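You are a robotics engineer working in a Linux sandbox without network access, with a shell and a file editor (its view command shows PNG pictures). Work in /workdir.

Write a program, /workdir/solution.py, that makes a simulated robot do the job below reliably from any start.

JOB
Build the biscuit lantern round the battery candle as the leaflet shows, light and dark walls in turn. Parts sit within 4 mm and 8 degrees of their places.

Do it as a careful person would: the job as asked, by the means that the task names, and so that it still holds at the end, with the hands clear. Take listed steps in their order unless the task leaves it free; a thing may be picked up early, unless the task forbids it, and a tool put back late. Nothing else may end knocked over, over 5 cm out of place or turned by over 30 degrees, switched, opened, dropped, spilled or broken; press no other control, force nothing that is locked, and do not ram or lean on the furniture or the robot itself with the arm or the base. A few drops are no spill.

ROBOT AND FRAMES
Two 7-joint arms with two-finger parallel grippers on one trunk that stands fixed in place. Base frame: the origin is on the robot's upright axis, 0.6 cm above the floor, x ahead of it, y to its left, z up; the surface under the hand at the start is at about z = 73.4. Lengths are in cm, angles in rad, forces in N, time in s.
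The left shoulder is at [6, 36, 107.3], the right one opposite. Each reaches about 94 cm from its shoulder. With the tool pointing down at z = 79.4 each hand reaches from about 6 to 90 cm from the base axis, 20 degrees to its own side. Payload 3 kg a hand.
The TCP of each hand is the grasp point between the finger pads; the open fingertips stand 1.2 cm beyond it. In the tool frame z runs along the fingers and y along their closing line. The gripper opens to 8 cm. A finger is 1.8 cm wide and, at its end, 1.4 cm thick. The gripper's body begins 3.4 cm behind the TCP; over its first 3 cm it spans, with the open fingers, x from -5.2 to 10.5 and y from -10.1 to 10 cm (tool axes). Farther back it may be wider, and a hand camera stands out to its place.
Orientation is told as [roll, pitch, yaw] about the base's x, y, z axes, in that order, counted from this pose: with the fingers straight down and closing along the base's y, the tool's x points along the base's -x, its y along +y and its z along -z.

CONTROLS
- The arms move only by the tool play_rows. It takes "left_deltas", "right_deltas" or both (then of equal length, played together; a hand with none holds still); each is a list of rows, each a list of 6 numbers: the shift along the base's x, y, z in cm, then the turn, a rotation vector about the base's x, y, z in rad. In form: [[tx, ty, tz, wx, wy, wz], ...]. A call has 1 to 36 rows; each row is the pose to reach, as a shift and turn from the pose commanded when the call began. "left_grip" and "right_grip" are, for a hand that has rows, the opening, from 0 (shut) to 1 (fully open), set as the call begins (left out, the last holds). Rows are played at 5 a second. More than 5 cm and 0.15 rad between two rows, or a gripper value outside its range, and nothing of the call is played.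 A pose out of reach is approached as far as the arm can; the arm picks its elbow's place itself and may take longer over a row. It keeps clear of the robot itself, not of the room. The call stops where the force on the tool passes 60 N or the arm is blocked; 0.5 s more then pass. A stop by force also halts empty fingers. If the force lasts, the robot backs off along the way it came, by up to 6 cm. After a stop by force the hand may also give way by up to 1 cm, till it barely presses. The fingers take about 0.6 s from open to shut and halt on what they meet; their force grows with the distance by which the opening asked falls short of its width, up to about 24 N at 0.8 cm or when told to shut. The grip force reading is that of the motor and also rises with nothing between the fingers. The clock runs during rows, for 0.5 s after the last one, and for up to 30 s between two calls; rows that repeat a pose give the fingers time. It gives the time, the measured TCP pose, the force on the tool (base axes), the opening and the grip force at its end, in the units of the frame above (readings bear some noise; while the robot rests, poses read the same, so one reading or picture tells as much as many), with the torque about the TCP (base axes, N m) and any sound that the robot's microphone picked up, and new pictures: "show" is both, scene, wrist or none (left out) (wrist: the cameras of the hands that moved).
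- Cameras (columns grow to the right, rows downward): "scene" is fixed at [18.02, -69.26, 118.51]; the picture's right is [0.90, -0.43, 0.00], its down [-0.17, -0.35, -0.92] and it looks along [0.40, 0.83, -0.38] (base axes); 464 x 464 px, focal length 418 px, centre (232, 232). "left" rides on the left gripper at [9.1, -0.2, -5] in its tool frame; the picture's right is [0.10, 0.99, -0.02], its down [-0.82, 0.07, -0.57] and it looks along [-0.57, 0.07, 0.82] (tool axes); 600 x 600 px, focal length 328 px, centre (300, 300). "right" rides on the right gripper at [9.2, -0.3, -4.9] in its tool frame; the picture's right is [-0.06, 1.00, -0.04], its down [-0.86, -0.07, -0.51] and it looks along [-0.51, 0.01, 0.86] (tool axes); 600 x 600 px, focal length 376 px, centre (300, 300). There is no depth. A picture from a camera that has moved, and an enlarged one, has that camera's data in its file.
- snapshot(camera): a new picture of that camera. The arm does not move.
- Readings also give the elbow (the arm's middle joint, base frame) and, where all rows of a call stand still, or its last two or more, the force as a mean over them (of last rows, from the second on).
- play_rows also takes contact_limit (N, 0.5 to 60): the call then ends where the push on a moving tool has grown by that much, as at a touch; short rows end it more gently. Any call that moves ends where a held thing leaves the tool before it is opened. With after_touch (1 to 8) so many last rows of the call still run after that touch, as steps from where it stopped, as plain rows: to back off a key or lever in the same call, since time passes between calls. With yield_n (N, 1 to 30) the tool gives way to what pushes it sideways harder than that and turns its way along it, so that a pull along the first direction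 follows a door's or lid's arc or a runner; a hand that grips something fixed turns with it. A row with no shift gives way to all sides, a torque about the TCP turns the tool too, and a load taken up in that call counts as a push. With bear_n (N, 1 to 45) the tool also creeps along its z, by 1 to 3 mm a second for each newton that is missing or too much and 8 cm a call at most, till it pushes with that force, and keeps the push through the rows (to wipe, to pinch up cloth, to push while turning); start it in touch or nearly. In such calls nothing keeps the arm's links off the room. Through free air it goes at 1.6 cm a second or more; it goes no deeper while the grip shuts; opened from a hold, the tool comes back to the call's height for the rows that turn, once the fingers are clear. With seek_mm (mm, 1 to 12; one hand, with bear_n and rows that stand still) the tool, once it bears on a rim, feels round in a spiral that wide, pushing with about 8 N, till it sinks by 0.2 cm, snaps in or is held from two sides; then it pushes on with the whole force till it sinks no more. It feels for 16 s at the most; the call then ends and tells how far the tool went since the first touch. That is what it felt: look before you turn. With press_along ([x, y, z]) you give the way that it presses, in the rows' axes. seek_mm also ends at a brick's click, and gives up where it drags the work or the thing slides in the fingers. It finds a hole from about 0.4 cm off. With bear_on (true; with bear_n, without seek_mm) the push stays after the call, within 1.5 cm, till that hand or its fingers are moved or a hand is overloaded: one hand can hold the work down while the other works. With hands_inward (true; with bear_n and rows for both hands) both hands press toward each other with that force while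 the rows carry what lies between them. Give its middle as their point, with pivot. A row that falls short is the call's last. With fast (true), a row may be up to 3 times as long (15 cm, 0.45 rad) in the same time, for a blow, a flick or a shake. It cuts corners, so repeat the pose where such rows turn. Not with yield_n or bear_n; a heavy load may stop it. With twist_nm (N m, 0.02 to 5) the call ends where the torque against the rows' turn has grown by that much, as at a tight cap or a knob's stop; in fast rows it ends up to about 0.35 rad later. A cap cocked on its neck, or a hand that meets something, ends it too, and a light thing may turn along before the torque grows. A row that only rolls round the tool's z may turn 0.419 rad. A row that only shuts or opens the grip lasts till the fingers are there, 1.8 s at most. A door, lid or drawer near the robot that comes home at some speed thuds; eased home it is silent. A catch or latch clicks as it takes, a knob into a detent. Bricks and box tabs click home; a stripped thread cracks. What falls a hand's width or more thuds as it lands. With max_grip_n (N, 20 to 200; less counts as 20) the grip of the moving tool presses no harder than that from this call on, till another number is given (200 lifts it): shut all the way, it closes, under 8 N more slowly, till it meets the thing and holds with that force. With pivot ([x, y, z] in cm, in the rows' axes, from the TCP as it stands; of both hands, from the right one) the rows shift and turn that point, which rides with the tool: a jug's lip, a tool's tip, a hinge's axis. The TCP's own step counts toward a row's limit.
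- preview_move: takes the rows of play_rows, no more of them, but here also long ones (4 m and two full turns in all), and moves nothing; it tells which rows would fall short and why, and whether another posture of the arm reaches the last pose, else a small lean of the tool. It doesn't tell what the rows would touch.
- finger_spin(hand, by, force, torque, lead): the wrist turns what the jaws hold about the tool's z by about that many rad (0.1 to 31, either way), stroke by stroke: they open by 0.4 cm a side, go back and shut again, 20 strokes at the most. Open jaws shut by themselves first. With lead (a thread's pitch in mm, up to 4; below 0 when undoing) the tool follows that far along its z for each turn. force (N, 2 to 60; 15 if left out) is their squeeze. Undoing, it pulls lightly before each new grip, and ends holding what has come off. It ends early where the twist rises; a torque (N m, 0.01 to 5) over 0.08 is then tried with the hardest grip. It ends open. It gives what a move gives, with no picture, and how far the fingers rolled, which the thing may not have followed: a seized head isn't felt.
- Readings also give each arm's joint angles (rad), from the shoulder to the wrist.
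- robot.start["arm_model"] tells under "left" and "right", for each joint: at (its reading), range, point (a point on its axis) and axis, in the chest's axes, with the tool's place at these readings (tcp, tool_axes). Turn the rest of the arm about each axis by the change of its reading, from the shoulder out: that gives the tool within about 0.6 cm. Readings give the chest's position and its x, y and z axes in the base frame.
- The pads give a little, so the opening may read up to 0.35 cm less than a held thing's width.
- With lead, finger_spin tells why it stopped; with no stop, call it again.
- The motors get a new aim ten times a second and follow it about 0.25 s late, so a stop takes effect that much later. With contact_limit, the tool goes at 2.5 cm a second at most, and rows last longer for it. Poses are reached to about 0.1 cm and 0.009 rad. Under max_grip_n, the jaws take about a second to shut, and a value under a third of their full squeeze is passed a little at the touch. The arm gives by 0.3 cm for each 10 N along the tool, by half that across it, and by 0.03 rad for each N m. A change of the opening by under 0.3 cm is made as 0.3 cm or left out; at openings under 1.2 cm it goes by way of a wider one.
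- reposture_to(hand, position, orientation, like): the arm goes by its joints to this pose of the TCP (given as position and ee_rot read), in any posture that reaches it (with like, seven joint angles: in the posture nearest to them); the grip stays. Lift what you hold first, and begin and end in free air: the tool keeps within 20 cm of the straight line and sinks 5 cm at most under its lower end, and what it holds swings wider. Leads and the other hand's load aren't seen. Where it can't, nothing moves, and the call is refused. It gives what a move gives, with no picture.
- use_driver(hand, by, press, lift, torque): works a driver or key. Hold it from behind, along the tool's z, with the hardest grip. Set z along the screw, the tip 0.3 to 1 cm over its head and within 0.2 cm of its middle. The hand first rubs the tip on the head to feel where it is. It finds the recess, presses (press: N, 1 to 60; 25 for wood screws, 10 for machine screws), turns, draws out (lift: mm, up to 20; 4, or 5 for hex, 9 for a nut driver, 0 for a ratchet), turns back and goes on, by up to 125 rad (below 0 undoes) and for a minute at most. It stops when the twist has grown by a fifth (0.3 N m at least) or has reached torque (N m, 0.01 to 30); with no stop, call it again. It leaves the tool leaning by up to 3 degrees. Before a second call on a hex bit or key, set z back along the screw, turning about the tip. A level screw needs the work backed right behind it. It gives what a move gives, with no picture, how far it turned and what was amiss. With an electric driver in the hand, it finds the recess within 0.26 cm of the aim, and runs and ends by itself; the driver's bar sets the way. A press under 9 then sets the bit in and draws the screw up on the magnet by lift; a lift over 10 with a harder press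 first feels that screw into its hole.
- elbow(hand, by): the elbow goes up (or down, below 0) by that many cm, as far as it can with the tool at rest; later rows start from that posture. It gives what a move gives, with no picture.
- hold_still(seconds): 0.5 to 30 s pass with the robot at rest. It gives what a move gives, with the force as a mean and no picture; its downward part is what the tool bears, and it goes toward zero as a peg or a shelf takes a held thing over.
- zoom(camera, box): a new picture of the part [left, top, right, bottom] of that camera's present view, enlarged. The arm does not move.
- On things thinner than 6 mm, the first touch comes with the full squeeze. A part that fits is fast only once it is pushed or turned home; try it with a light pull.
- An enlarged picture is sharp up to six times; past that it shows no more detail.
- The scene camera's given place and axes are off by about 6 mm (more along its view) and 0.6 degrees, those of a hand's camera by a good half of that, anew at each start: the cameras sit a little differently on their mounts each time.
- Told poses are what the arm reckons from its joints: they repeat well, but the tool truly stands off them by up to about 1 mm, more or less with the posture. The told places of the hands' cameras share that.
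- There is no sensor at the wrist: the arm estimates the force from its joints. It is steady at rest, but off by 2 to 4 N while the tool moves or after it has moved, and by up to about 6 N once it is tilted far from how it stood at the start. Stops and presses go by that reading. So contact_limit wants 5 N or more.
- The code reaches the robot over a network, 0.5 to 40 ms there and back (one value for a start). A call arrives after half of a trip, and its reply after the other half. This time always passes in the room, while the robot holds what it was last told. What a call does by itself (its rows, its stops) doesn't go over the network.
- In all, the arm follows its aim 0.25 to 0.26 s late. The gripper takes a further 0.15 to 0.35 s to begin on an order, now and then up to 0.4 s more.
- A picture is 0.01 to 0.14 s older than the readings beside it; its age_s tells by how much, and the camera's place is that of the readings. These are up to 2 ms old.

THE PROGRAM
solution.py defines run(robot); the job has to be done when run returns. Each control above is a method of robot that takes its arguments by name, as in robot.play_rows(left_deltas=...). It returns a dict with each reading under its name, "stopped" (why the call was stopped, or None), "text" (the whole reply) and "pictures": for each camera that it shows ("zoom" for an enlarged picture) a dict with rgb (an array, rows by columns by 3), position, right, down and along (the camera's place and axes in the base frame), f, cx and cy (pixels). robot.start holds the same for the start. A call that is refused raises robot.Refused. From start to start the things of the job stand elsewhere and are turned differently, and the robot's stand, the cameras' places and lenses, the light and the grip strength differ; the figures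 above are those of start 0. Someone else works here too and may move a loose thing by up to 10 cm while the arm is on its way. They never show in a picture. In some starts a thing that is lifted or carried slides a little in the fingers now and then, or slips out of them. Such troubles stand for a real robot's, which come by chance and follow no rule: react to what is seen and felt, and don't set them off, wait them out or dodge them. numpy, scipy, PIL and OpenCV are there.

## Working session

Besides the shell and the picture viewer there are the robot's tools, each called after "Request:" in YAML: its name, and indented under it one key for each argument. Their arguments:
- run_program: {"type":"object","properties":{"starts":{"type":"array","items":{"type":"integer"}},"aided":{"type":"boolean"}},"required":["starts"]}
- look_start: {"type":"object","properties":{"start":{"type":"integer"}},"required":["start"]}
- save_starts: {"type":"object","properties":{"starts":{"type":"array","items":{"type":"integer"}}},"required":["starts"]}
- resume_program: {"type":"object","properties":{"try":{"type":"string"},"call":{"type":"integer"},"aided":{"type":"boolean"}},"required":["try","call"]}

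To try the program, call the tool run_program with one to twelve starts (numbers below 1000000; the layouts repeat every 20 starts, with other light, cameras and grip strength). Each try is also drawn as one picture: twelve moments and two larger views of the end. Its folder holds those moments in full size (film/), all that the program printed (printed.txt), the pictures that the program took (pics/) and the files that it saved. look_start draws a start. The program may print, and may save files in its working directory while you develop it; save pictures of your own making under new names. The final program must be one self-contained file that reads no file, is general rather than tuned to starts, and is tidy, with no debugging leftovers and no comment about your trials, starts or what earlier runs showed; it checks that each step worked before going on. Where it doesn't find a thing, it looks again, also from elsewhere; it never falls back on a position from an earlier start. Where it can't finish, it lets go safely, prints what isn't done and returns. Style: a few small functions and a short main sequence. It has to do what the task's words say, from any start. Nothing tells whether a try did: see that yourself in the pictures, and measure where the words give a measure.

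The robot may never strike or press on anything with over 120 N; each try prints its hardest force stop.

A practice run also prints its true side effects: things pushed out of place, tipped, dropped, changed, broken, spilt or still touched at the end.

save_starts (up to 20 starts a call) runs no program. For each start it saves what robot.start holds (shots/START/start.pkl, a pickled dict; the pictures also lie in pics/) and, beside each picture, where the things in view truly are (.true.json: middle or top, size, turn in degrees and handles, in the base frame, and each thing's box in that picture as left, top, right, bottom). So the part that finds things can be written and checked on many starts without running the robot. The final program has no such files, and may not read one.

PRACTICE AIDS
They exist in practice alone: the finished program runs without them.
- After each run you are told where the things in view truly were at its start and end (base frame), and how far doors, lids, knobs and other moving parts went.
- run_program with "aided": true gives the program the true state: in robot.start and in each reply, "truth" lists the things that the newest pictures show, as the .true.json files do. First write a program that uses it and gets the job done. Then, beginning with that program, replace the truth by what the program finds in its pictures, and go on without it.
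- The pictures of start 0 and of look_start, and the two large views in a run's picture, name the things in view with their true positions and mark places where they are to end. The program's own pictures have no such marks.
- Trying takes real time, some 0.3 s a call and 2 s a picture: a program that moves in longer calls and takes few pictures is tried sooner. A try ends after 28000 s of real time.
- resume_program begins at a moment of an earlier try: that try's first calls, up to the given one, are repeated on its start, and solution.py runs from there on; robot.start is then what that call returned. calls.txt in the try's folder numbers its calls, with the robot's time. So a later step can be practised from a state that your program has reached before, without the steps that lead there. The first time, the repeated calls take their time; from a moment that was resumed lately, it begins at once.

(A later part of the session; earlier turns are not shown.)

```bash
cd /workdir && cat src/e_arm.py src/f_setup.py src/g_bench.py
```

```text
# ---------------------------------------------------------------- the arms

FINGER = Shape(box((-0.9, 0, -0.7), (0.9, 1.4, 1.2)), box((-1, 0.2, -3.4), (1, 2.4, -0.7)), spacing=0.8)
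PALM = Shape(box((-2.3, -10.2, -5), (2.3, 10.2, -3.4)), box((-5.4, -1.8, -8), (-2.3, 1.8, -3.9)), spacing=0.95)
WRIST = Shape(box((-3.2, -10.2, -9.7), (3.2, 10.2, -5)), disc(5, -28, -9.7, 8), spacing=2.5)
CAMERA = Shape(box((-1.9, -2, -3.4), (2.5, 2, 1.1)), box((-6, -0.8, -5), (-1.9, 0.8, -1)), spacing=1.0)
TOUCH = 0.3


class Arm:
    """One arm with its gripper and hand camera."""

    def __init__(self, robot, side):
        self.robot, self.side, self.sign = robot, side, 1 if side == "left" else -1
        self.model = {key: np.array(value) for key, value in robot.start["arm_model"][side].items()}
        self.chest = np.array(robot.start["chest position"])
        self.shoulder = self.chest + self.model["point"][0]
        self.home = frame(self.shoulder + [36, 8 * self.sign, 0]) @ DOWN
        self.read(robot.start)
        picture = robot.start["pictures"][side]
        camera = frame(picture["position"])
        camera[:3, :3] = np.transpose([picture["right"], picture["down"], picture["along"]])
        self.mount = inv(self.pose) @ frame(camera[:3, 3], turn_of(camera))
        self.f, self.width, self.white = picture["f"], len(picture["rgb"]), np.full(3, 180.0)
        self.aim, self.other, self.held, self.hold = self.pose, None, None, None
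        self.rng = np.random.default_rng(0)

    def read(self, reply):
        turn = Rotation.from_euler("xyz", reply[self.side + "_ee_rot"]).as_rotvec()
        self.pose = frame(reply[self.side + "_position"], turn) @ DOWN
        self.joints = np.array(reply[self.side + "_joint angles"])
        self.gap, self.squeeze = reply[self.side + "_finger_gap"], reply[self.side + "_finger_force"]

    def points(self, gap):
        """Points all over the hand, in the tool's frame."""
        finger = FINGER.points + gap / 2 * Y
        return np.vstack([finger, finger * [1, -1, 1], PALM.points, WRIST.points, CAMERA.points + self.mount[:3, 3]])

    def screen(self, pose, gap):
        finger = FINGER.triangles + gap / 2 * Y
        return moved(pose, np.vstack([finger, finger * [1, -1, 1], PALM.triangles, WRIST.triangles]))

    def bearing(self, point):
        return np.arctan2(point[..., 1] - self.shoulder[1], point[..., 0] - self.shoulder[0])

    def split(self, pose):
        """Place, lean and heading of the tool; the heading is counted within the wrist's range."""
        lean = swing(-Z, pose[..., :3, 2])
        middle = self.bearing(pose[..., :3, 3] - 20 * pose[..., :3, 2]) + self.sign * self.model["range"][6].mean()
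        heading = (turn_of(frame(turn=-lean) @ pose @ DOWN)[..., 2] - middle + np.pi) % (2 * np.pi) - np.pi + middle
        return np.concatenate([pose[..., :3, 3], lean, heading[..., None]], axis=-1)

    def forward(self, joints):
        """Tool poses, and the joints' axes and places, for rows of joint angles."""
        pose, axes, points = frame(np.tile(self.chest, (len(joints), 1))), [], []
        for angle, axis, point in zip((joints - self.model["at"]).T, unit(self.model["axis"]), self.model["point"]):
            axes.append(pose[:, :3, :3] @ axis)
            points.append(moved(pose, [point])[:, 0])
            pose = pose @ frame(point, angle[:, None] * axis) @ frame(-point)
        tool = frame(self.model["tcp"])
        tool[:3, :3] = self.model["tool_axes"].T
        return pose @ tool, np.array(axes), np.array(points)

    def solve(self, poses):
        """Which poses are reached, elbow up and with room to spare, and points along the arm in each of them."""
        low, high = (self.model["range"] + [0.2, -0.2]).T
        low[3] = 0.85
        bearing = self.bearing(poses[:, :3, 3])
        joints = np.tile([0, 0.4, 0, 1.7, 0, 1.0, 0], (len(poses), 1))
        joints[:, 0], joints[:, 6] = -self.sign * bearing, self.sign * (self.split(poses)[:, 6] - bearing)
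        for _ in range(18):
            pose, axes, points = self.forward(joints)
            error = np.c_[(poses - pose)[:, :3, 3] / 30, turn_of(poses @ inv(pose))]
            jacobian = np.concatenate([np.cross(axes, pose[:, :3, 3] - points) / 30, axes], axis=2).transpose(1, 2, 0)
            jacobian[:, :, 2] *= 0.3
            back = jacobian.transpose(0, 2, 1)
            change = (back @ np.linalg.solve(jacobian @ back + 0.003 * np.eye(6), error[..., None]))[..., 0]
            joints = np.clip(joints + np.clip(change, -0.4, 0.4) * [1, 1, 0.3, 1, 1, 1, 1], low, high)
        hand = moved(poses, [[0, 0, -15], [0, 7, -6], [0, -7, -6], [7, 0, -6], [0, 0, 0]])
        limbs = np.concatenate([np.linspace(points[3], points[5], 6, axis=1), hand], axis=1)
        return norm(error, axis=1) < 0.003, limbs, joints

    def forearm(self, joints):
        """Points on the underside of the forearm and wrist, for rows of joint angles."""
        _, axes, points = self.forward(joints)
        sides = np.stack([unit(points[3] - points[5]), axes[5]], axis=1)
        return points[5][:, None] + np.mgrid[-2:24:2.5, -12:13:3].reshape(2, -1).T @ sides - 6 * Z

    def path(self, stops, pace):
        """Poses, one for each row, from the first stop through the others at up to pace cm a row."""
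        stops, rows = self.split(np.array(stops)), []
        for start, way in zip(stops, np.diff(stops, axis=0)):
            count = int(np.ceil(max(0.1, norm(way[:3]) / pace, (norm(way[3:6]) + abs(way[6])) / 0.14)))
            rows += [start + way * (i + 1) / count for i in range(count)]
        rows = np.array(rows)
        return frame(rows[:, :3], rows[:, 3:6]) @ spun(rows[:, 6]) @ DOWN

    def play(self, goals, pace, **options):
        """Go through the goals; gives the reason why they were not reached, or None."""
        for _ in range(4):
            reason = self.play_once(goals, pace, **options)
            if not (reason and "left the tool" in reason and (not self.held or self.grips())):
                break
        return reason

    def play_once(self, goals, pace, gap=None, **options):
        poses = self.path([self.aim, *goals], pace)
        if gap is not None:
            options[self.side + "_grip"] = float(np.clip(gap / 8, 0, 1))
        for rows in np.array_split(poses, (len(poses) + 35) // 36):
            deltas = np.c_[(rows - self.aim)[:, :3, 3], turn_of(rows @ inv(self.aim))]
            reply = self.robot.play_rows(**{self.side + "_deltas": deltas.tolist()}, **options)
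            self.read(reply)
            if self.held:
                self.held.pose = self.pose @ self.hold
            miss = twist_of(inv(rows[-1]) @ self.pose)
            if reply["stopped"] or norm(miss[:3]) > 0.5 or norm(miss[3:]) > 0.04:
                self.aim = self.pose
                return reply["stopped"] or "it fell short"
            self.aim = rows[-1] @ frame(0.2 * miss[:3], 0.2 * miss[3:])
        return None

    def move(self, *goals, pace=4.0, **options):
        reason = self.play(goals, pace, **options)
        if reason:
            raise Trouble(f"the {self.side} arm stopped: {reason}")

    def jaws(self, gap):
        rows = {self.side + "_deltas": [[0] * 6], self.side + "_grip": float(min(gap / 8, 1))}
        self.read(self.robot.play_rows(**rows))

    def feel(self, readings=4):
        """Mean squeeze of the jaws once they have come to rest."""
        forces = []
        for _ in range(readings):
            self.read(self.robot.hold_still(seconds=0.5))
            forces.append(self.squeeze)
        return np.mean(forces[1:])

    def grips(self):
        return self.squeeze > 2 * TOUCH or self.feel(10) > TOUCH / 2

    def pinch(self, width, once):
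        """Grip with a few newtons; gives whether the jaws bear on something of about this width.

        Jaws that stall more than half a millimetre from the opening asked squeeze hard, which crushes biscuit.
        A change of 0.22 cm is made as 0.3 cm, so they bear on the part without being asked to pass its width.
        With once, the first hold is kept, since the part would topple if it were let go."""
        if width < 1:
            return self.pinch_thin(width, once)
        self.jaws(width + (0.46 if once else 0.55))
        touched = np.inf
        for attempt in range(10):
            self.jaws(self.gap - 0.3)
            self.jaws(self.gap - 0.22)
            force = self.feel()
            if force > 0.6 and once or force > 1.7 - 0.08 * attempt and touched - self.gap < 0.06:
                return True
            if self.gap < 0.94 * width - 0.2:
                break
            touched = self.gap if force > 0.6 else np.inf
            self.jaws(self.gap + 0.5)
        return False

    def poise(self, width):
        """The jaws move by whole millimetres: stir them till they stand where that takes them just past a thin part."""
        for stir in range(60):
            if abs((self.gap - max(width - 0.015, 0.59)) % 0.1 - 0.066) > 0.013 + 0.0003 * stir:
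                self.jaws(self.rng.uniform(0.85, 0.95) if self.gap > 1.03 else self.rng.uniform(1.1, 1.19))
            elif self.gap < 1.3:
                self.jaws(1.6)
            else:
                return

    def pinch_thin(self, width, once):
        for enough in [TOUCH] * 2 if once else [1.0, 0.8, 0.6, 0.5, 0.4]:
            self.poise(width)
            self.feel()
            self.jaws(max(width - 0.015, 0.57))
            if self.feel() > enough:
                return True
            self.jaws(1.15)
            self.jaws(0.95)
        return False

    def picture(self, target=None, radius=None):
        """The hand camera's whole view, or an enlarged one of a ball round the target."""
        camera, window = self.pose @ self.mount, [0, 0, self.width, self.width]
        if target is not None:
            local = moved(inv(camera), [target])[0]
            half = int(np.clip(radius * norm(local) / local[2] ** 2 * self.f, self.width / 12, self.width / 2))
            u, v = np.clip(local[:2] / local[2] * self.f + self.width / 2, half, self.width - half).astype(int).tolist()
            window = [u - half, v - half, u + half, v + half]
        picture = self.robot.zoom(camera=self.side, box=window)["pictures"]["zoom"]
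        return View(picture, camera, self.white, [arm.screen(arm.pose, arm.gap) for arm in (self, self.other)])

    def facing(self, target, turned, distance):
        """Poses, turned so from pointing down, in which the camera sees the target clear of the fingers."""
        return frame(target) @ turned @ DOWN @ frame(-self.mount[:3, 3] - distance * unit(Z - 0.38 * X))

    def vantage(self, target, heading, distance, lean=0.0):
        """Reachable pose that shows the target to the camera; the tool leans outward as far as it has to."""
        across = np.cross(unit((target - self.shoulder) * [1, 1, 0]), Z)
        poses = self.facing(target, spun(np.arange(lean, 1.0, 0.1), across) @ spun(heading), distance)
        return poses[np.argmax(self.solve(poses)[0])]

    def park(self):
        """Go aside, and take the elbow-up posture again if the arm has strayed from it."""
        if norm(self.aim - self.home) > 1:
            self.play([raised(self.aim, max(0, self.home[2, 3] - self.aim[2, 3] - 8))], 4)
            if self.play([self.home], 4) or abs(self.joints[2]) > 0.4:
                self.reposture(self.home)

    def reposture(self, pose):
        angles = Rotation.from_matrix((pose @ DOWN)[:3, :3]).as_euler("xyz")
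        with contextlib.suppress(self.robot.Refused):
            self.read(self.robot.reposture_to(hand=self.side, position=pose[:3, 3].tolist(),
                                              orientation=angles.tolist(), like=self.solve(pose[None])[2][0].tolist()))
            self.aim = self.pose


# ---------------------------------------------------------------- finding the base and truing the cameras

def spot_base(view, height):
    """How well the white double ring of the base shows on a level plane at this height, where, and how large."""
    cell, best = 0.25, (0, None, 1)
    ground = np.mgrid[30:105:cell, -45:50:cell, 0:1].T[0] + height * Z
    pixels = view.project(ground)
    blue = ndimage.gaussian_filter(view.colours(pixels)[..., 2] * view.shows(pixels), 1.2)
    spread = np.sqrt(ndimage.uniform_filter(blue ** 2, 61) - ndimage.uniform_filter(blue, 61) ** 2 + 0.002)
    radius = np.hypot(*np.mgrid[-30:31, -30:31]) * cell
    for size in np.arange(0.84, 1.13, 0.02):
        pattern = np.interp(radius / size, [1.5, 2.1, 2.7, 3.5, 4.2, 4.8, 5.5, 6.5], [0, 0.8, 0, 0, 1, 0.6, 1, 0])
        score = cv2.filter2D(blue, -1, (pattern - pattern.mean()) / pattern.std() / pattern.size) / spread
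        best = max(best, (score.max(), ground.reshape(-1, 3)[score.argmax()], size), key=lambda found: found[0])
    return best


def seek_base(arms):
    """Rough place of the base's rails, from one outlook after another till they show clearly."""
    for ahead, aside, heading in (50, 26, 0.5), (56, 12, 0.1), (48, 30, 0), (62, 24, 1.0):
        found = []
        for arm in arms:
            arm.other.park()
            arm.move(frame([ahead, arm.sign * aside, 108], -arm.sign * heading * Z) @ DOWN)
            found.append(spot_base(arm.picture(), TABLE + 4))
        score, place, _ = max(found, key=lambda spot: spot[0])
        if score > 0.6:
            return place
    raise Trouble("the base was not found")


def sight_base(view, shape, height):
    """Pose of a base of scale 1 that fits this picture, or None."""
    score, place, size = spot_base(view, height)
    if score < 0.4:
        return None
    place = view.pose[:3, 3] + (place - view.pose[:3, 3]) / size
    give = np.diag([0.4, 0.4, 0, 0.01, 0.01, 0.07])
    give[:3, 2] = 0.03 * (place - view.pose[:3, 3])
    starts = frame(place - 2.6 * Z) @ spun(np.radians([-24, -12, 0, 12, 24]))
    pose, quality = max((fit(shape, start, [view], give) for start in starts), key=lambda found: found[1])
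    pose, quality = fit(shape, max(pose @ spun(circle(6)), key=np.trace), [view], give)
    return pose if quality > 0.6 else None


def sight_all_round(arm, shape, place):
    """(Arm, tool pose, base as the camera sees it) from several sides; the rails also give the camera's white."""
    rails = moved(spun(circle(6)), [[5.45, y, RAIL] for y in range(-2, 3)]).reshape(-1, 3)
    sightings, whites = [], []
    arm.other.park()
    for heading, distance, lean in (1.2, 25, 0), (0, 42, 0), (0, 30, 0.55), (0, 23, 0), (-1.5, 36, 0.4), (-2.9, 25, 0):
        arm.play([arm.vantage(place, arm.bearing(place) + arm.sign * heading, distance, lean)] * 3, pace=4)
        view = arm.picture(place - Z, 11)
        pose = sight_base(view, shape, place[2])
        if pose is not None:
            sightings.append((arm, arm.pose, inv(view.pose) @ pose))
            whites.append(view.colours(view.project(moved(pose, rails))) * view.white)
    if len(sightings) < 3:
        raise Trouble("the base does not show clearly")
    arm.white = np.percentile(np.vstack(whites), 75, axis=0)
    return sightings


def true_up(arms, sightings):
    """Pose and scale of the base on which the sightings agree once the cameras' mounts are corrected."""
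    def errors(x):
        mounts = {arm: arm.mount @ frame(fix[:3], fix[3:]) for arm, fix in zip(arms, x[5:].reshape(2, 6))}
        misses = [twist_of(inv(frame(x[:3], x[3] * Z)) @ tool @ mounts[arm] @ frame(seen[:3, 3] * x[4], turn_of(seen)))
                  for arm, tool, seen in sightings]
        return np.r_[np.ravel(misses / np.repeat([0.03, 0.0015], 3)), x[5:] / np.repeat([0.3, 0.006] * 2, 3)]

    arm, tool, seen = sightings[0]
    start = np.r_[twist_of(tool @ arm.mount @ seen)[[0, 1, 2, 5]], 1, np.zeros(12)]
    x = optimize.least_squares(errors, start, loss="soft_l1", f_scale=1.5, x_scale="jac").x
    if np.percentile(abs(errors(x)), 85) > 6:
        raise Trouble("the views of the base do not agree")
    for arm, fix in zip(arms, x[5:].reshape(2, 6)):
        arm.mount = arm.mount @ frame(fix[:3], fix[3:])
    return frame(x[:3], x[3] * Z), x[4]


# ---------------------------------------------------------------- what stands where

STILL, LEANING = np.diag([0.1, 0.1, 0.04, 0.01, 0.01, 0.03]), np.diag([0.25, 0.25, 0.15, 0.1, 0.1, 0.08])
SLIDING = np.diag([0.2, 0.2, 0.02, 0.001, 0.001, 0.03])
LANDMARKS = {"base": SLIDING, "roof": np.diag([0.2, 0.2, 0.03, 0.004, 0.004, 0.03])}


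class Bench:
    """The two arms, the board, the parts that lie loose or are built in, and what was seen beside the board."""

    def __init__(self, arms):
        place, shape = seek_base(arms), Shape(*SOLIDS["base"])
        sightings = [seen for arm in arms[::-1] for seen in sight_all_round(arm, shape, place)]
        self.board, self.scale = true_up(arms, sightings)
        self.shapes = {kind: Shape(*[solid * self.scale for solid in solids]) for kind, solids in SOLIDS.items()}
        self.holders, self.base = self.thing("holders", self.board), self.thing("base", self.board)
        self.arms, self.built, self.loose = arms, [self.base], []
        self.surveys, self.unsure, self.clutter = 0, False, np.zeros((0, 3))
        self.failed_grips, self.vain_looks = [], []

    def thing(self, kind, pose):
        return Thing(kind, self.shapes[kind], pose)

    def without(self, *things):
        return [thing for thing in [self.holders] + self.built + self.loose if thing not in things]

    def missing(self):
        return list((Counter(STEPS) - Counter(thing.kind for thing in self.without())).elements())

    def wants(self, part):
        """Whether such a part is still missing, and it neither floats beside the board nor lies in a known thing."""
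        corners = moved(inv(self.board) @ part.pose, part.shape.corners)
        afloat = self.beyond(corners.mean(axis=0)).max() > 2.5 and corners[:, 2].min() > -0.6
        return part.kind in self.missing() and not afloat and not any(overlap(part, thing) for thing in self.without())

    def sway(self):
        """How far the mouth of the roof's tube stands off the base's axis."""
        roof = next((thing for thing in self.built if thing.kind == "roof"), self.base)
        return ((roof.pose - self.base.pose) @ [0, 0, TUBE * self.scale, 1])[:3] * [1, 1, 0]

    def beyond(self, places):
        """How far places, in the board's frame, lie beyond its front or rear edge, and beyond its sides."""
        return abs(places[..., :2] - BOARD_MIDDLE * self.scale) - BOARD_HALF * self.scale

    def screens(self, thing):
        """Triangles of the neighbours that may hide the thing."""
        return [moved(near.pose, near.shape.triangles) for near in self.without(thing)
                if norm(near.middle - thing.middle) < near.shape.radius + 14]

    def in_view(self, thing, view):
        """Share of the thing that the view can show."""
        points = moved(thing.pose, thing.shape.points[::20])
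        covered = hidden(view.pose[:3, 3], points, np.vstack(view.screens + self.screens(thing)))
        return np.mean(view.shows(view.project(points)) & ~covered)

    def check_round(self, part, view):
        """Make sure that the loose parts round this one, as far as the view shows them, stand where they were seen."""
        near = [other for other in self.loose if 0 < norm(other.middle - part.middle) < 18]
        for other in [other for other in near if self.in_view(other, view) > 0.6]:
            if fit(other.shape, other.pose, [view], LEANING, self.screens(other))[1] < 0.35:
                self.loose.remove(other)
                self.detect([view], [])
                raise Trouble(f"the {other.kind} has moved")

    def refit(self, thing, views, give, tries=1, least=0.42):
        """Put the thing's model where the views show it; gives how well they do, or 0 if they do not."""
        rng, screens, quality = np.random.default_rng(0), self.screens(thing), -1
        for attempt in range(tries):
            spread = max(1, attempt / 8)
            start = nudged(thing.pose, give @ rng.normal(0, 1.5 * spread * (attempt > 0), 6))
            found = fit(thing.shape, start, views, give * np.sqrt(spread), screens)
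            if found[1] > max(quality + 0.02 * spread, 0.58 * (spread > 1.5) - 0.01):
                pose, quality = found
            if quality > max(0.7 - 0.01 * attempt, 0.58):
                break
        colour = likeness(thing.kind, thing.shape, pose, views)
        if quality < (least if colour > 0.1 else 0.6):
            return 0
        change = pose @ inv(thing.pose)
        for rider in self.built[self.built.index(thing):] if thing in self.built else [thing]:
            rider.pose = change @ rider.pose
        return quality * (colour + 1e-3) ** 0.3

    def weigh(self, part, views, tries):
        """How well the nearest views show the part: a tall one as it stands, or else, with more tries, leaning."""
        near = sorted(views, key=lambda view: (not view.shows(view.project(part.middle)),
                                               norm(view.pose[:3, 3] - part.middle)))[:4]
        upright = part.pose[2, 2] > 0.999 and part.shape.radius > 3.2
        merit = self.refit(part, near, 1.5 * SLIDING) if upright else 0
        if not upright or merit < 0.5 and tries > 1:
            merit = self.refit(part, near, LEANING, tries) or merit
        if part.kind in WALLS:
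            part.kind = max(WALLS, key=lambda kind: likeness(kind, part.shape, part.pose, near))
        return merit

    def detect(self, views, guesses):
        """Add the missing parts that the views show clearly to the loose ones; gives those that are in doubt."""
        sheets, known = Survey(views, self.board), list(self.loose)
        tried = [(self.weigh(part, views, tries=6), 0.3, part) for part in guesses]
        for fallen in False, True:
            for kind, count in Counter(self.missing()).items():
                poses = rests(kind, self.shapes[kind], -BOARD_THICKNESS * self.scale, fallen)
                for score, pose in sheets.peaks(kind, self.shapes[kind], poses, 3 + 3 * count):
                    part = self.thing(kind, pose)
                    tried.append((self.weigh(part, views, tries=1), score, part))
            self.loose = list(known)
            for merit, _, part in sorted(tried, key=lambda entry: -entry[0]):
                if merit > (0.4 if part.pose[2, 2] > 0.85 else 0.55) and self.wants(part):
                    self.loose.append(part)
        return [part for *_, part in sorted(tried, key=lambda entry: -entry[0] - entry[1])]


def overlap(part, thing):
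    """Whether much of the part lies inside the thing."""
    points, skin = moved(inv(thing.pose) @ part.pose, part.shape.points[::10]), thing.shape.skin
    distance, nearest = cKDTree(skin[:, :3]).query(points)
    outward = np.sum((points - skin[nearest, :3]) * skin[nearest, 3:6], axis=1)
    inside = (distance < 1) & (outward < 0.3 * distance - 0.15)
    centred = norm(part.middle - thing.middle) < 0.5 and thing.kind != "roof"
    return centred or np.mean(inside) > 0.08 or np.mean(distance < 0.25) > 0.55


class Relief:
    """Height of the bench at each place: near to what it is, padded, and wide of all that may stand off the board."""
    CELL, HALF = 0.2, 300

    def __init__(self, bench, things):
        self.board = bench.board
        self.places = (np.indices((2 * self.HALF,) * 2).transpose(1, 2, 0) - self.HALF) * self.CELL
        beyond = bench.beyond(self.places)
        self.outside = beyond.max(axis=2)
        ground = np.where(self.outside < 0.2, 0, -BOARD_THICKNESS * bench.scale)
        tops = np.full(ground.shape, -9.0)
        np.maximum.at(tops, *self.cells(bench.clutter - 0.4 * Z))
        tops = ndimage.maximum_filter(tops, 5)
        for thing in things:
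            np.maximum.at(tops, *self.cells(moved(thing.pose, thing.shape.points)))
        behind = np.interp(beyond[..., 0] * (self.places[..., 0] > 0), [1, 6, 8], [-1.4, 6, 27])
        beside = np.where(beyond[..., 1] > 2.5, 8.5, -9)
        self.near = np.maximum(ground + 0.1, ndimage.maximum_filter(tops, 3) + 0.2)
        self.padded = np.maximum(ground, ndimage.maximum_filter(tops, 11) + 0.6)
        self.wide = np.max([self.padded, behind, beside], axis=0)

    def cells(self, points):
        x, y, z = np.moveaxis(moved(inv(self.board), points), -1, 0)
        return tuple(np.clip(a / self.CELL + self.HALF + 0.5, 0, 2 * self.HALF - 1).astype(int) for a in (x, y)), z

    def rise(self, points):
        """How far the points have to rise to be well clear of everything."""
        cells, height = self.cells(points)
        return (self.wide[cells] - height).max(axis=-1)

    def strain(self, poses, points):
        """How far the points have to rise, in each pose, to be just clear, and how awkward the pose is then."""
        cells, height = self.cells(moved(poses, points))
        rise = (self.near[cells] - height).max(axis=1, initial=0)
        crowding = sum(np.sqrt(np.clip(level[cells] - height - rise[:, None], 0, 1).mean(axis=1))
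                       for level in (self.padded, self.wide))
        return rise, 0.5 * rise + 2 * crowding + 1.2 * np.arccos(np.clip(-poses[:, 2, 2], -1, 1))

    def reached(self, arm, poses):
        """Which poses the arm reaches with its forearm clear."""
        reached, _, joints = arm.solve(poses)
        cells, height = self.cells(arm.forearm(joints))
        return reached & (height > self.padded[cells]).all(axis=1)

    def free_spots(self, radius):
        """Poses, in the board's frame, at the most open places on its front half."""
        room = np.minimum(ndimage.distance_transform_edt(self.near < 0.5) * self.CELL, 1 - self.outside)
        room = room * (self.places[..., 0] < 0)
        room = (room * (room == ndimage.maximum_filter(room, 25))).ravel()
        spots = []
        for index in np.argsort(-room)[:200]:
            place = np.r_[self.places.reshape(-1, 2)[index], 0]
            if room[index] >= min(room.max(), radius + 2) and all(norm(place - spot) > 4 for spot in spots):
                spots.append(place)
        return frame(spots[:4])
```

```bash
cd /workdir && cat src/h_plan.py src/i_job.py
```

```text
# ---------------------------------------------------------------- planning

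PITCHES = np.unique(np.outer(np.radians([0, 10, 20, 28, 36, 45, 55, 70, 90]), [1, -1]))
OPENING, LETTING_GO = 1.0, 0.6


@dataclass
class Site:
    """Where a part is to go: poses on the thing that bears it, how deep it goes in, how far it may slide home."""
    bearer: Thing
    seats: np.ndarray
    depth: float = 0.0
    slide: float = 0.1

    def holds(self, part):
        """Whether the part sits in one of the seats."""
        middle = frame(part.shape.middle)
        misses = inv(self.bearer.pose @ self.seats @ middle) @ part.pose @ middle
        return np.any((norm(misses[:, :3, 3], axis=1) < 0.35) & (abs(turn_of(misses)) < [0.1, 0.1, 0.132]).all(axis=1))


def site_for(bench, kind):
    offset, headings, depth, slide = SEATS[kind]
    seats = spun(headings) @ frame(offset * bench.scale)
    if kind in FLAT:
        seats = np.vstack([seats @ spun(np.pi / 2), seats @ spun(-np.pi / 2)])
    taken = [inv(bench.base.pose) @ thing.pose for thing in bench.built if thing.kind == kind]
    free = [all(norm((seat - pose)[:3, 3]) > 2 for pose in taken) for seat in seats]
    return Site(bench.base, seats[free], depth * bench.scale, slide)


def rest_sites(bench, part):
    """Open places on the board for setting the part down, upright or lying, the better way first."""
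    relief, sites = Relief(bench, bench.without(*[arm.held for arm in bench.arms])), []
    spots, headings = relief.free_spots(part.shape.radius), spun(circle(12))
    lying = headings @ max(spun(np.pi / 2, X) @ spun(circle(FLAT.get(part.kind, 48))),
                           key=lambda way: way[2, :3] @ part.pose[2, :3])
    for ways in [lying, headings] if part.kind == "crescent" else [headings, lying]:
        slide = 0.6 if part.kind not in FLAT else 0.1 if ways is headings else 1.5
        ways = ways @ frame(-part.shape.middle)
        seats = spots[:, None] @ raised(ways, -moved(ways, part.shape.corners)[..., 2].min(axis=1))
        sites.append(Site(bench.holders, seats.reshape(-1, 4, 4), slide=slide))
    return sites


def width_of(part, tool):
    """Width of the part, where it is gripped, along the jaws' closing line; a slight slant does not count."""
    corners = part.shape.corners[part.shape.corners[:, 2] > (2 * DECK if part.kind == "roof" else -1)]
    line = tool[:3, 1] @ part.pose[:3, :3]
    return np.ptp(corners @ unit(line * (abs(line) > 0.15)))


def best_ending(arm, relief, site, holds, costs, width):
    """(Cost, index of the hold, seat) of the easiest way to bring a part so held to one of the site's seats."""
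    ends = site.bearer.pose @ site.seats[:, None] @ inv(holds)
    rise, cost = np.swapaxes([relief.strain(tools, arm.points(width + LETTING_GO)) for tools in ends], 0, 1)
    cost = cost + costs + 0.08 * abs(arm.split(ends)[..., 6] - arm.bearing(ends[..., :3, 3]))
    options = np.argwhere((rise <= site.slide) & (ends[..., 2, 2] < -0.35))
    options = options[np.argsort(cost[tuple(options.T)])]
    for first in range(0, len(options), 200):
        batch = options[first:first + 200]
        for seat, hold in batch[relief.reached(arm, ends[tuple(batch.T)])]:
            return cost[seat, hold], hold, site.seats[seat]
    return np.inf, None, None


def plan(bench, part, site, ignored=()):
    """(Cost, arm, tool pose for the grip, seat) of the easiest way to take the part to the site, or None."""
    relief, routes = Relief(bench, bench.without(part, *ignored)), []
    part = part.turned_over() if part.capsized else part
    for (height, slack, headings, awkward), arm in itertools.product(GRIPS[part.kind], bench.arms):
        if awkward and any(route[0] < awkward for route in routes):
            break
        tools = part.pose @ frame(height * bench.scale * Z) @ spun(headings)[:, None] @ DOWN @ spun(PITCHES, Y)
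        tools = tools[(tools[..., 2, 2] < -0.5) & (abs(tools[..., 2, 1]) < 0.25)]
        if len(tools) == 0 or arm.sign * part.middle[1] < -22:
            continue
        width = width_of(part, tools[0])
        rise, costs = relief.strain(tools, arm.points(width + OPENING))
        tools = raised(tools, rise)
        costs += 0.08 * abs(arm.split(tools)[:, 6] - arm.bearing(part.middle)) - 0.01 * arm.sign * part.middle[1]
        costs += abs(tools[:, 2, 1]) + awkward
        for failed in bench.failed_grips:
            costs += 3 * (norm((tools - failed)[:, :3, 3], axis=1) < 2) * (abs(tools[:, :3, 1] @ failed[:3, 1]) > 0.9)
        roomy = moved(inv(tools) @ part.pose, part.shape.corners)[..., 2].min(axis=-1) > -2.7
        free = roomy & (rise <= slack) & relief.reached(arm, tools)
        if free.any():
            cost, index, seat = best_ending(arm, relief, site, inv(tools[free]) @ part.pose, costs[free], width)
            routes += [(cost, arm, tools[free][index], seat)] * (index is not None)
    return min(routes, key=lambda route: route[0], default=None)


def plan_ahead(bench, part, site, later):
    """As plan, but to a seat from which the part can be taken on to one of the later sites, if there are any."""
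    site = copy.copy(site)
    while len(site.seats) and (route := plan(bench, part, site)):
        parked = bench.thing(part.kind, site.bearer.pose @ route[3])
        if not later or any(plan(bench, parked, onward, [part]) for onward in later):
            return route
        site.seats = site.seats[norm(site.seats - route[3], axis=(1, 2)) > 0.72]
    return None


def blocker(bench, part, site):
    """One of the fewest loose neighbours without which the part could be taken to the site, or None."""
    near = [other for other in bench.loose if 0 < norm(other.middle - part.middle) < 14]
    near.sort(key=lambda other: norm(other.middle - part.middle))
    for count in 1, 2, 3:
        for others in itertools.combinations(near[:5], count):
            if plan(bench, part, site, others):
                return others[0]
    return None


def hemmed_in(bench, part):
    """Whether the part would be hard to take at its turn, with the lantern's walls and roof standing by then."""
    future, earlier = copy.copy(bench), STEPS[:STEPS.index(part.kind)]
    future.built, future.loose = [bench.base], [other for other in bench.loose if other.kind not in earlier]
    for kind in earlier:
        site = site_for(future, kind)
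        future.built.append(bench.thing(kind, site.bearer.pose @ site.seats[0]))
    route = plan(future, part, site_for(future, part.kind), future.loose)
    return route is None or route[0] > 2.2


def outlook(bench, arm, part, end, hold):
    """Pose from which the other arm, well clear of this one, best sees the part on its way into the seat."""
    watcher, pose = arm.other, raised(end, 2) @ hold
    target, points = moved(pose, [part.shape.middle])[0], moved(pose, part.shape.edges[::8, 0])
    headings = watcher.sign * np.radians(np.arange(-95, 40, 15))
    turned = (spun(headings)[:, None] @ spun([-0.45, -0.7], Y)).reshape(-1, 4, 4)
    poses = np.vstack([watcher.facing(target, turned, distance) for distance in (36, 43, 50, 58)] + [[watcher.home]])
    reached, limbs, _ = watcher.solve(poses)
    worker = arm.solve(arm.path([arm.aim, raised(end, 12), end], 4))[1].reshape(-1, 3)
    apart = cKDTree(worker).query(np.concatenate([limbs, (2 * limbs + limbs[-1]) / 3], axis=1))[0].min(axis=1)
    walls = [moved(thing.pose, thing.shape.triangles) for thing in bench.without(part) if thing.kind in WALLS]
    screens = np.vstack([arm.screen(end, width_of(part, part.pose @ inv(hold))) + 2 * Z] + walls)
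    eyes, own = (poses @ watcher.mount)[:, :3, 3], unit((end @ arm.mount)[:3, 3] - target)
    worth = np.array([np.mean(~hidden(eye, points, screens)) for eye in eyes]) + 0.05
    worth *= (0.3 + norm(np.cross(unit(eyes - target), own), axis=1)) / np.sqrt(norm(eyes - target, axis=1))
    if part.kind in FLAT:
        worth *= 0.1 + abs(unit(eyes - target) @ end[:3, 1])
    worth *= reached & (apart > 19) & (poses[:, 2, 3] > bench.board[2, 3] + 22)
    return poses[np.argmax(worth[:-1])] if worth[:-1].any() else watcher.home


# ---------------------------------------------------------------- looking

def travel(bench, arm, goal, gap=None):
    """Take the hand, and what it holds, over everything on the bench to above the goal."""
    points = arm.points(max(arm.gap, gap or 0))
    if arm.held:
        points = np.vstack([points, moved(arm.hold, arm.held.shape.points[::3])])
    way = arm.path([arm.aim, arm.aim, goal], 1.5)
    swept = np.concatenate([moved(way, points), arm.forearm(arm.solve(way)[2])], axis=1)
    height = np.max(way[:, 2, 3] + Relief(bench, bench.without(arm.held)).rise(swept)) + (3.5 if arm.held else 1.5)
    start, end = (raised(pose, max(0, height - pose[2, 3])) for pose in (arm.aim, goal))
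    arm.move(start, start, start, end, end, pace=3, gap=gap)


def look_round(bench, target, headings, distance, radius=None):
    """Views of the target from these sides, taken by the nearer arm."""
    arm = min(bench.arms, key=lambda arm: norm(arm.shoulder - target))
    arm.other.park()
    if abs(arm.joints[2]) > 0.7:
        arm.park()
    views = []
    for heading in headings:
        travel(bench, arm, arm.vantage(target, arm.bearing(target) + arm.sign * heading, distance), gap=8)
        views.append(arm.picture(target, radius) if radius else arm.picture())
    return views


def survey(bench, guesses=()):
    """Find the loose parts: look over the whole board, each time from other places, then closely at doubtful ones."""
    views, turn, outward = [], 0.45 * np.sin(2.0 * bench.surveys), 4 * (bench.surveys % 3)
    bench.surveys += 1
    for arm in sorted(bench.arms, key=lambda arm: -norm(arm.aim - arm.home)):
        arm.other.park()
        for x, y, heading in (-4, 3, 0), (-10, 22, 0), (-12, 20, -1.57), (8, 18, -1.57):
            target = moved(bench.board, [[x, (y + outward) * arm.sign, 0]])[0]
            arm.play([arm.vantage(target, (heading + turn) * arm.sign, 37)] * 2, pace=4)
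            views.append(arm.picture())
    if len(bench.built) == 1 and not bench.refit(bench.base, views[::4], SLIDING):
        base = bench.base
        base.pose = Survey(views, bench.board).peaks("base", base.shape, rests("base", base.shape, 0, False), 1)[0][1]
        bench.refit(base, views[::4], 2 * SLIDING, tries=4)
    guesses, bench.loose = bench.loose + list(guesses), []
    doubts = (part for part in bench.detect(views, guesses)
              if bench.wants(part) and all(norm(part.middle - spot) > 2.5 for spot in bench.vain_looks[-9:]))
    for part in itertools.islice(doubts, 5):
        spot, count = part.middle, len(bench.loose)
        bench.detect(look_round(bench, spot, (1.2, 0, -1.5), 30, part.shape.radius + 4), [part])
        bench.vain_looks += [spot] * (len(bench.loose) == count)


def find_top(bench, part, views, merit):
    """Turn the part's model over where the part is, or may just as well be, the other way up."""
    pose = part.pose
    if part.kind == "dome":
        part.pose = part.turned_over().pose
        if bench.refit(part, views, LEANING, tries=6) < merit * 0.85 ** pose[2, 2]:
            part.pose = pose
    elif part.kind in WALLS and pose[2, 2] < 0.99 and upside_down(part, bench.scale, views):
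        part.pose = part.turned_over().pose
    elif part.kind.endswith("ring") and pose[2, 2] < 0:
        part.pose = part.turned_over().pose


def inspect(bench, part):
    """Fit the part's model to views from close by; near a side of the board, also see what stands beside it."""
    place = moved(inv(bench.board), [part.middle])[0]
    if place[2] < 3.6 and bench.beyond(place)[1] > -7:
        ground = part.middle - place[2] * Z
        points = level_outlines(look_round(bench, ground, (1.5, 0, -1.5, -3), 36), ground)
        keep = bench.beyond(moved(inv(bench.board), points))[:, 1] > 1.2
        for thing in bench.loose:
            keep &= cKDTree(moved(thing.pose, thing.shape.points) / [1, 1, 2]).query(points / [1, 1, 2])[0] > 1
        bench.clutter = points[keep]
    views = look_round(bench, part.middle, (-1.5, 0), 26, part.shape.radius + 2)
    merit = bench.refit(part, views, LEANING, tries=6, least=0.5)
    if not merit:
        raise Trouble(f"the {part.kind} is not where it was seen")
    find_top(bench, part, views, merit)
    return views


# ---------------------------------------------------------------- handling

def approach(bench, arm, part, tool):
    arm.other.park()
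    travel(bench, arm, tool, gap=width_of(part, tool) + OPENING)


def pick(bench, arm, part, tool, views):
    """Check from just above that the part is still there, take it and lift it."""
    hold, width = inv(tool) @ part.pose, width_of(part, tool)
    above = moved(part.pose, part.shape.corners)[:, 2].max() + 2.5 - tool[2, 3]
    if width < 1:
        arm.poise(width)
    bench.failed_grips.append(tool)
    arm.move(raised(tool, above), raised(tool, above), pace=0.45, contact_limit=9)
    view = arm.picture()
    if bench.in_view(part, view) > 0.2 and not all(bench.refit(part, more + [view], STILL) for more in ([], views)):
        raise Trouble(f"the {part.kind} has moved")
    bench.check_round(part, view)
    tool = frame((part.pose @ inv(hold) - tool)[:3, 3] * [1, 1, 0]) @ tool
    arm.move(tool, tool, pace=0.35, contact_limit=9)
    unsteady = part.pose[2, 2] > 0.9 and (part.kind == "crescent" or part.kind in FLAT and width > 1)
    if not arm.pinch(width, once=unsteady):
        arm.jaws(width + OPENING)
        raise Trouble(f"the grip on the {part.kind} failed")
    bench.failed_grips.pop()
    arm.held, arm.hold = part, inv(arm.pose) @ part.pose
    arm.move(raised(tool, 2.5), pace=0.6)


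def watch(bench, arm, part, site):
    """Views of the part from both hands. Over the lantern they are made to agree on it, and it is fitted to them."""
    def track(thing, views):
        if not bench.refit(thing, views, LANDMARKS[thing.kind], tries=24, least=0.33):
            raise Trouble(f"the {thing.kind} is not where it was seen")
        return thing.pose[:3, 3]

    far = bench.base.middle if site.depth else part.middle
    own, other = arm.picture(), arm.other.picture((part.middle + far) / 2, norm(part.middle - far) / 2 + 7)
    marks = [thing for thing in bench.built if site.depth and thing.kind in LANDMARKS]
    if marks:
        error = track(marks[-1], [other]) - track(marks[-1], [own])
        other.pose = frame(-error * (norm(error) < 1.5)) @ other.pose
    for thing in marks:
        track(thing, [own, other])
    return [own, other]


def locate(bench, arm, site):
    """See how the part lies in the fingers."""
    part = arm.held
    if not arm.grips():
        raise Trouble(f"the {part.kind} has slipped out of the fingers")
    axes, lever = arm.pose[:3, :3], part.pose[:3, 3] - arm.pose[:3, 3]
    rock = 0.05 if part.kind in FLAT and arm.gap > 1 else 0.015
    give = np.block([[axes, np.cross(axes.T, lever).T], [0 * axes, axes]]) * [0.25, 0.06, 0.3, rock, 0.06, rock]
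    if not bench.refit(part, watch(bench, arm, part, site), give, tries=50):
        raise Trouble(f"the {part.kind} does not show in the fingers")
    arm.hold = inv(arm.pose) @ part.pose


def place(bench, arm, site, seat):
    """Line the held part up over the seat, lower it, and let go once the cameras show that it has gone in.

    A part that sits on the roof's tube first draws the roof back to the middle of the walls."""
    def tool(height):
        return frame(height * Z + bench.sway() * bool(site.depth)) @ site.bearer.pose @ seat @ inv(arm.hold)

    part = arm.held
    travel(bench, arm, tool(site.depth + 1))
    locate(bench, arm, site)
    for _ in range(4):
        arm.move(tool((arm.pose - tool(0))[2, 3]), tool(site.depth + 0.8), tool(site.depth + 0.8), pace=1)
        locate(bench, arm, site)
        if not site.depth:
            bench.check_round(part, arm.picture())
        short = Relief(bench, bench.without(part)).strain(tool(0)[None], arm.points(arm.gap + LETTING_GO))[0][0]
        arm.move(tool(site.depth + 0.35), pace=0.3)
        arm.play([tool(short - 0.05)] * 2, pace=0.2, contact_limit=8)
        locate(bench, arm, site)
        if (arm.pose - tool(short))[2, 3] < 0.25 and norm((arm.pose - tool(short)) @ arm.hold[:, 3]) < 0.6:
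            if site.depth and norm(bench.sway()) > 0.15:
                arm.play([frame(-bench.sway() - 0.05 * unit(bench.sway())) @ arm.aim] * 2, pace=0.1, contact_limit=8)
            return let_go(arm)
        arm.move(raised(arm.aim, (tool(site.depth + 0.8) - arm.aim)[2, 3]), pace=0.5)
    raise Trouble(f"the {part.kind} does not go into its seat")


def let_go(arm):
    part, arm.held = arm.held, None
    arm.jaws(width_of(part, arm.pose) + LETTING_GO)
    above = moved(part.pose, part.shape.corners)[:, 2].max() + 2.5 - arm.aim[2, 3]
    arm.move(arm.aim, raised(arm.aim, above), raised(arm.aim, above), pace=0.6)


def seated(bench, arm, part, site, seat):
    """Whether the cameras show the part, let go, in its seat."""
    views = watch(bench, arm, part, site)
    part.pose = site.bearer.pose @ seat
    return bench.refit(part, views, 1.5 * STILL, tries=4) and site.holds(part)


def carry(bench, part, site, route, views):
    """Take the part to the site with one arm while the other one watches."""
    _, arm, tool, seat = route
    approach(bench, arm, part, tool)
    hold = inv(tool) @ part.pose
    arm.other.play([outlook(bench, arm, part, raised(site.bearer.pose @ seat @ inv(hold), site.depth), hold)], 4, gap=8)
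    pick(bench, arm, part, tool, views)
    place(bench, arm, site, seat)
    if not seated(bench, arm, part, site, seat):
        raise Trouble(f"the {part.kind} does not sit right")
    travel(bench, arm, arm.aim)


def take_over(bench, taker, part):
    """Centre the open jaws on the part that the other hand holds, and grip; gives whether both fingers bear on it."""
    width = width_of(part, taker.pose)
    taker.jaws(width + OPENING)
    if not bench.refit(part, [taker.picture()], LEANING, tries=8):
        return False
    for _ in range(8):
        offset = moved(inv(taker.pose), [part.middle])[0, 1]
        if abs(offset) < 0.025:
            break
        taker.move(*[taker.aim @ frame(0.6 * offset * Y)] * 2)
    return taker.pinch(width, once=False) and taker.gap < taker.other.gap + 0.08


def turn_over(bench, part, route, views):
    """Lift the capsized part with one hand, pass it to the other one, which faces it, and set it down upright."""
    giver, taker, tool = route[1], route[1].other, route[2]
    approach(bench, giver, part, tool)
    pick(bench, giver, part, tool, views)
    giver.park()
    crosswise = np.arctan2(giver.hold[1, 1], giver.hold[1, 0])
    meetings = frame(giver.chest + 46 * X) @ spun(giver.sign * np.pi / 2, X) @ spun(circle(24))
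    ends = {giver: meetings @ inv(giver.hold), taker: meetings @ frame(1.2 * Z, crosswise * Z) @ DOWN}
    best = np.argmin(sum(arm.split(ends[arm])[:, 6] ** 2 + 99 * ~arm.solve(ends[arm])[0] for arm in ends))
    giver.move(*[ends[giver][best]] * 2, pace=2)
    taker.move(*[ends[taker][best] @ frame(-8 * Z)] * 2, gap=8)
    locate(bench, giver, rest_sites(bench, part)[0])
    taker.move(*[part.pose @ inv(meetings[best]) @ ends[taker][best]] * 2, pace=0.45, contact_limit=9)
    keeper = taker if any(take_over(bench, taker, part) for _ in range(4)) else giver
    keeper.held, keeper.hold, keeper.other.held = part, inv(keeper.pose) @ part.pose, None
    keeper.other.jaws(keeper.gap + 2 * OPENING)
    keeper.other.move(keeper.other.aim @ frame(-10 * Z), pace=1)
    stand_back(bench)


def advance(bench, part, site=None, depth=0):
    """Bring the part to the site, or else it or a neighbour that is in the way aside; gives whether it is there."""
    views = inspect(bench, part)
    if site and site.holds(part):
        return True
    goals = [site] * bool(site) + rest_sites(bench, part)
    for goal, later in [(goal, goals[:i]) for i, goal in enumerate(goals)] + [(goal, []) for goal in goals[1:]]:
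        route = plan_ahead(bench, part, goal, later)
        if route and part.capsized:
            turn_over(bench, part, route, views)
            return False
        if route:
            carry(bench, part, goal, route, views)
            return goal is site
        neighbour = depth < 2 and not plan(bench, part, goal) and blocker(bench, part, goal)
        if neighbour:
            return advance(bench, neighbour, depth=depth + 1)
    raise Trouble(f"the {part.kind} cannot be gripped where it is")


def stand_back(bench):
    """Set down what a hand still holds and lift both hands clear."""
    for arm in bench.arms:
        if arm.held and not arm.grips():
            arm.held = None
        arm.play([raised(arm.aim, 2)] * 2, pace=0.6)
        for site in rest_sites(bench, arm.held) if arm.held else []:
            site.slide = 2.0
            seat = best_ending(arm, Relief(bench, bench.without(arm.held)), site, arm.hold[None], 0, arm.gap)[2]
            if seat is not None:
                goal = bench.board @ seat @ inv(arm.hold)
                arm.other.park()
                travel(bench, arm, goal)
                arm.play([goal], pace=0.3, contact_limit=8)
                let_go(arm)
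                break
        travel(bench, arm, arm.aim)


# ---------------------------------------------------------------- the job

def make_room(bench, kind):
    """Set the part aside, while it can still be reached, if the lantern would hem it in; gives whether it is free."""
    hemmed = [part for part in bench.loose if part.kind == kind and hemmed_in(bench, part)]
    return not hemmed or advance(bench, hemmed[0])


def add(bench, kind):
    """Take the easiest part of this kind a step toward its seat; gives whether it is built in."""
    site, parts = site_for(bench, kind), [part for part in bench.loose if part.kind == kind]
    if not parts:
        raise Trouble(f"no {kind} was found")
    part = min(parts, key=lambda part: -99 if site.holds(part) else (plan(bench, part, site) or [99])[0])
    if advance(bench, part, site):
        bench.loose.remove(part)
        bench.built.append(part)
    return part in bench.built


def persist(bench, step, kind, tries):
    """Repeat the step till it is done, standing back and looking afresh after any trouble; gives whether it is done."""
    for _ in range(tries):
        try:
            if bench.unsure:
                stand_back(bench)
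                seats = bench.base.pose @ site_for(bench, kind).seats[:STEPS.count(kind) * (step is add)]
                survey(bench, [bench.thing(kind, seat) for seat in seats])
            bench.unsure = False
            if step(bench, kind):
                return True
        except Trouble as trouble:
            bench.unsure = True
            print(f"Trouble: {trouble}")
    return False


def run(robot):
    left, right = arms = [Arm(robot, "left"), Arm(robot, "right")]
    left.other, right.other = right, left
    steps = list(STEPS)
    try:
        bench = Bench(arms)
        while bench.missing() and bench.surveys < 3:
            survey(bench)
        for kind in "roof", "large ring", "small ring", "dome":
            persist(bench, make_room, kind, tries=3)
        while steps and persist(bench, add, steps[0], tries=12):
            steps.pop(0)
        stand_back(bench)
    except (Trouble, robot.Refused) as trouble:
        print(f"Trouble: {trouble}")
    for arm in arms:
        arm.park()
    print(f"Not done: {', '.join(steps)}." if steps else "The lantern is built.")
```

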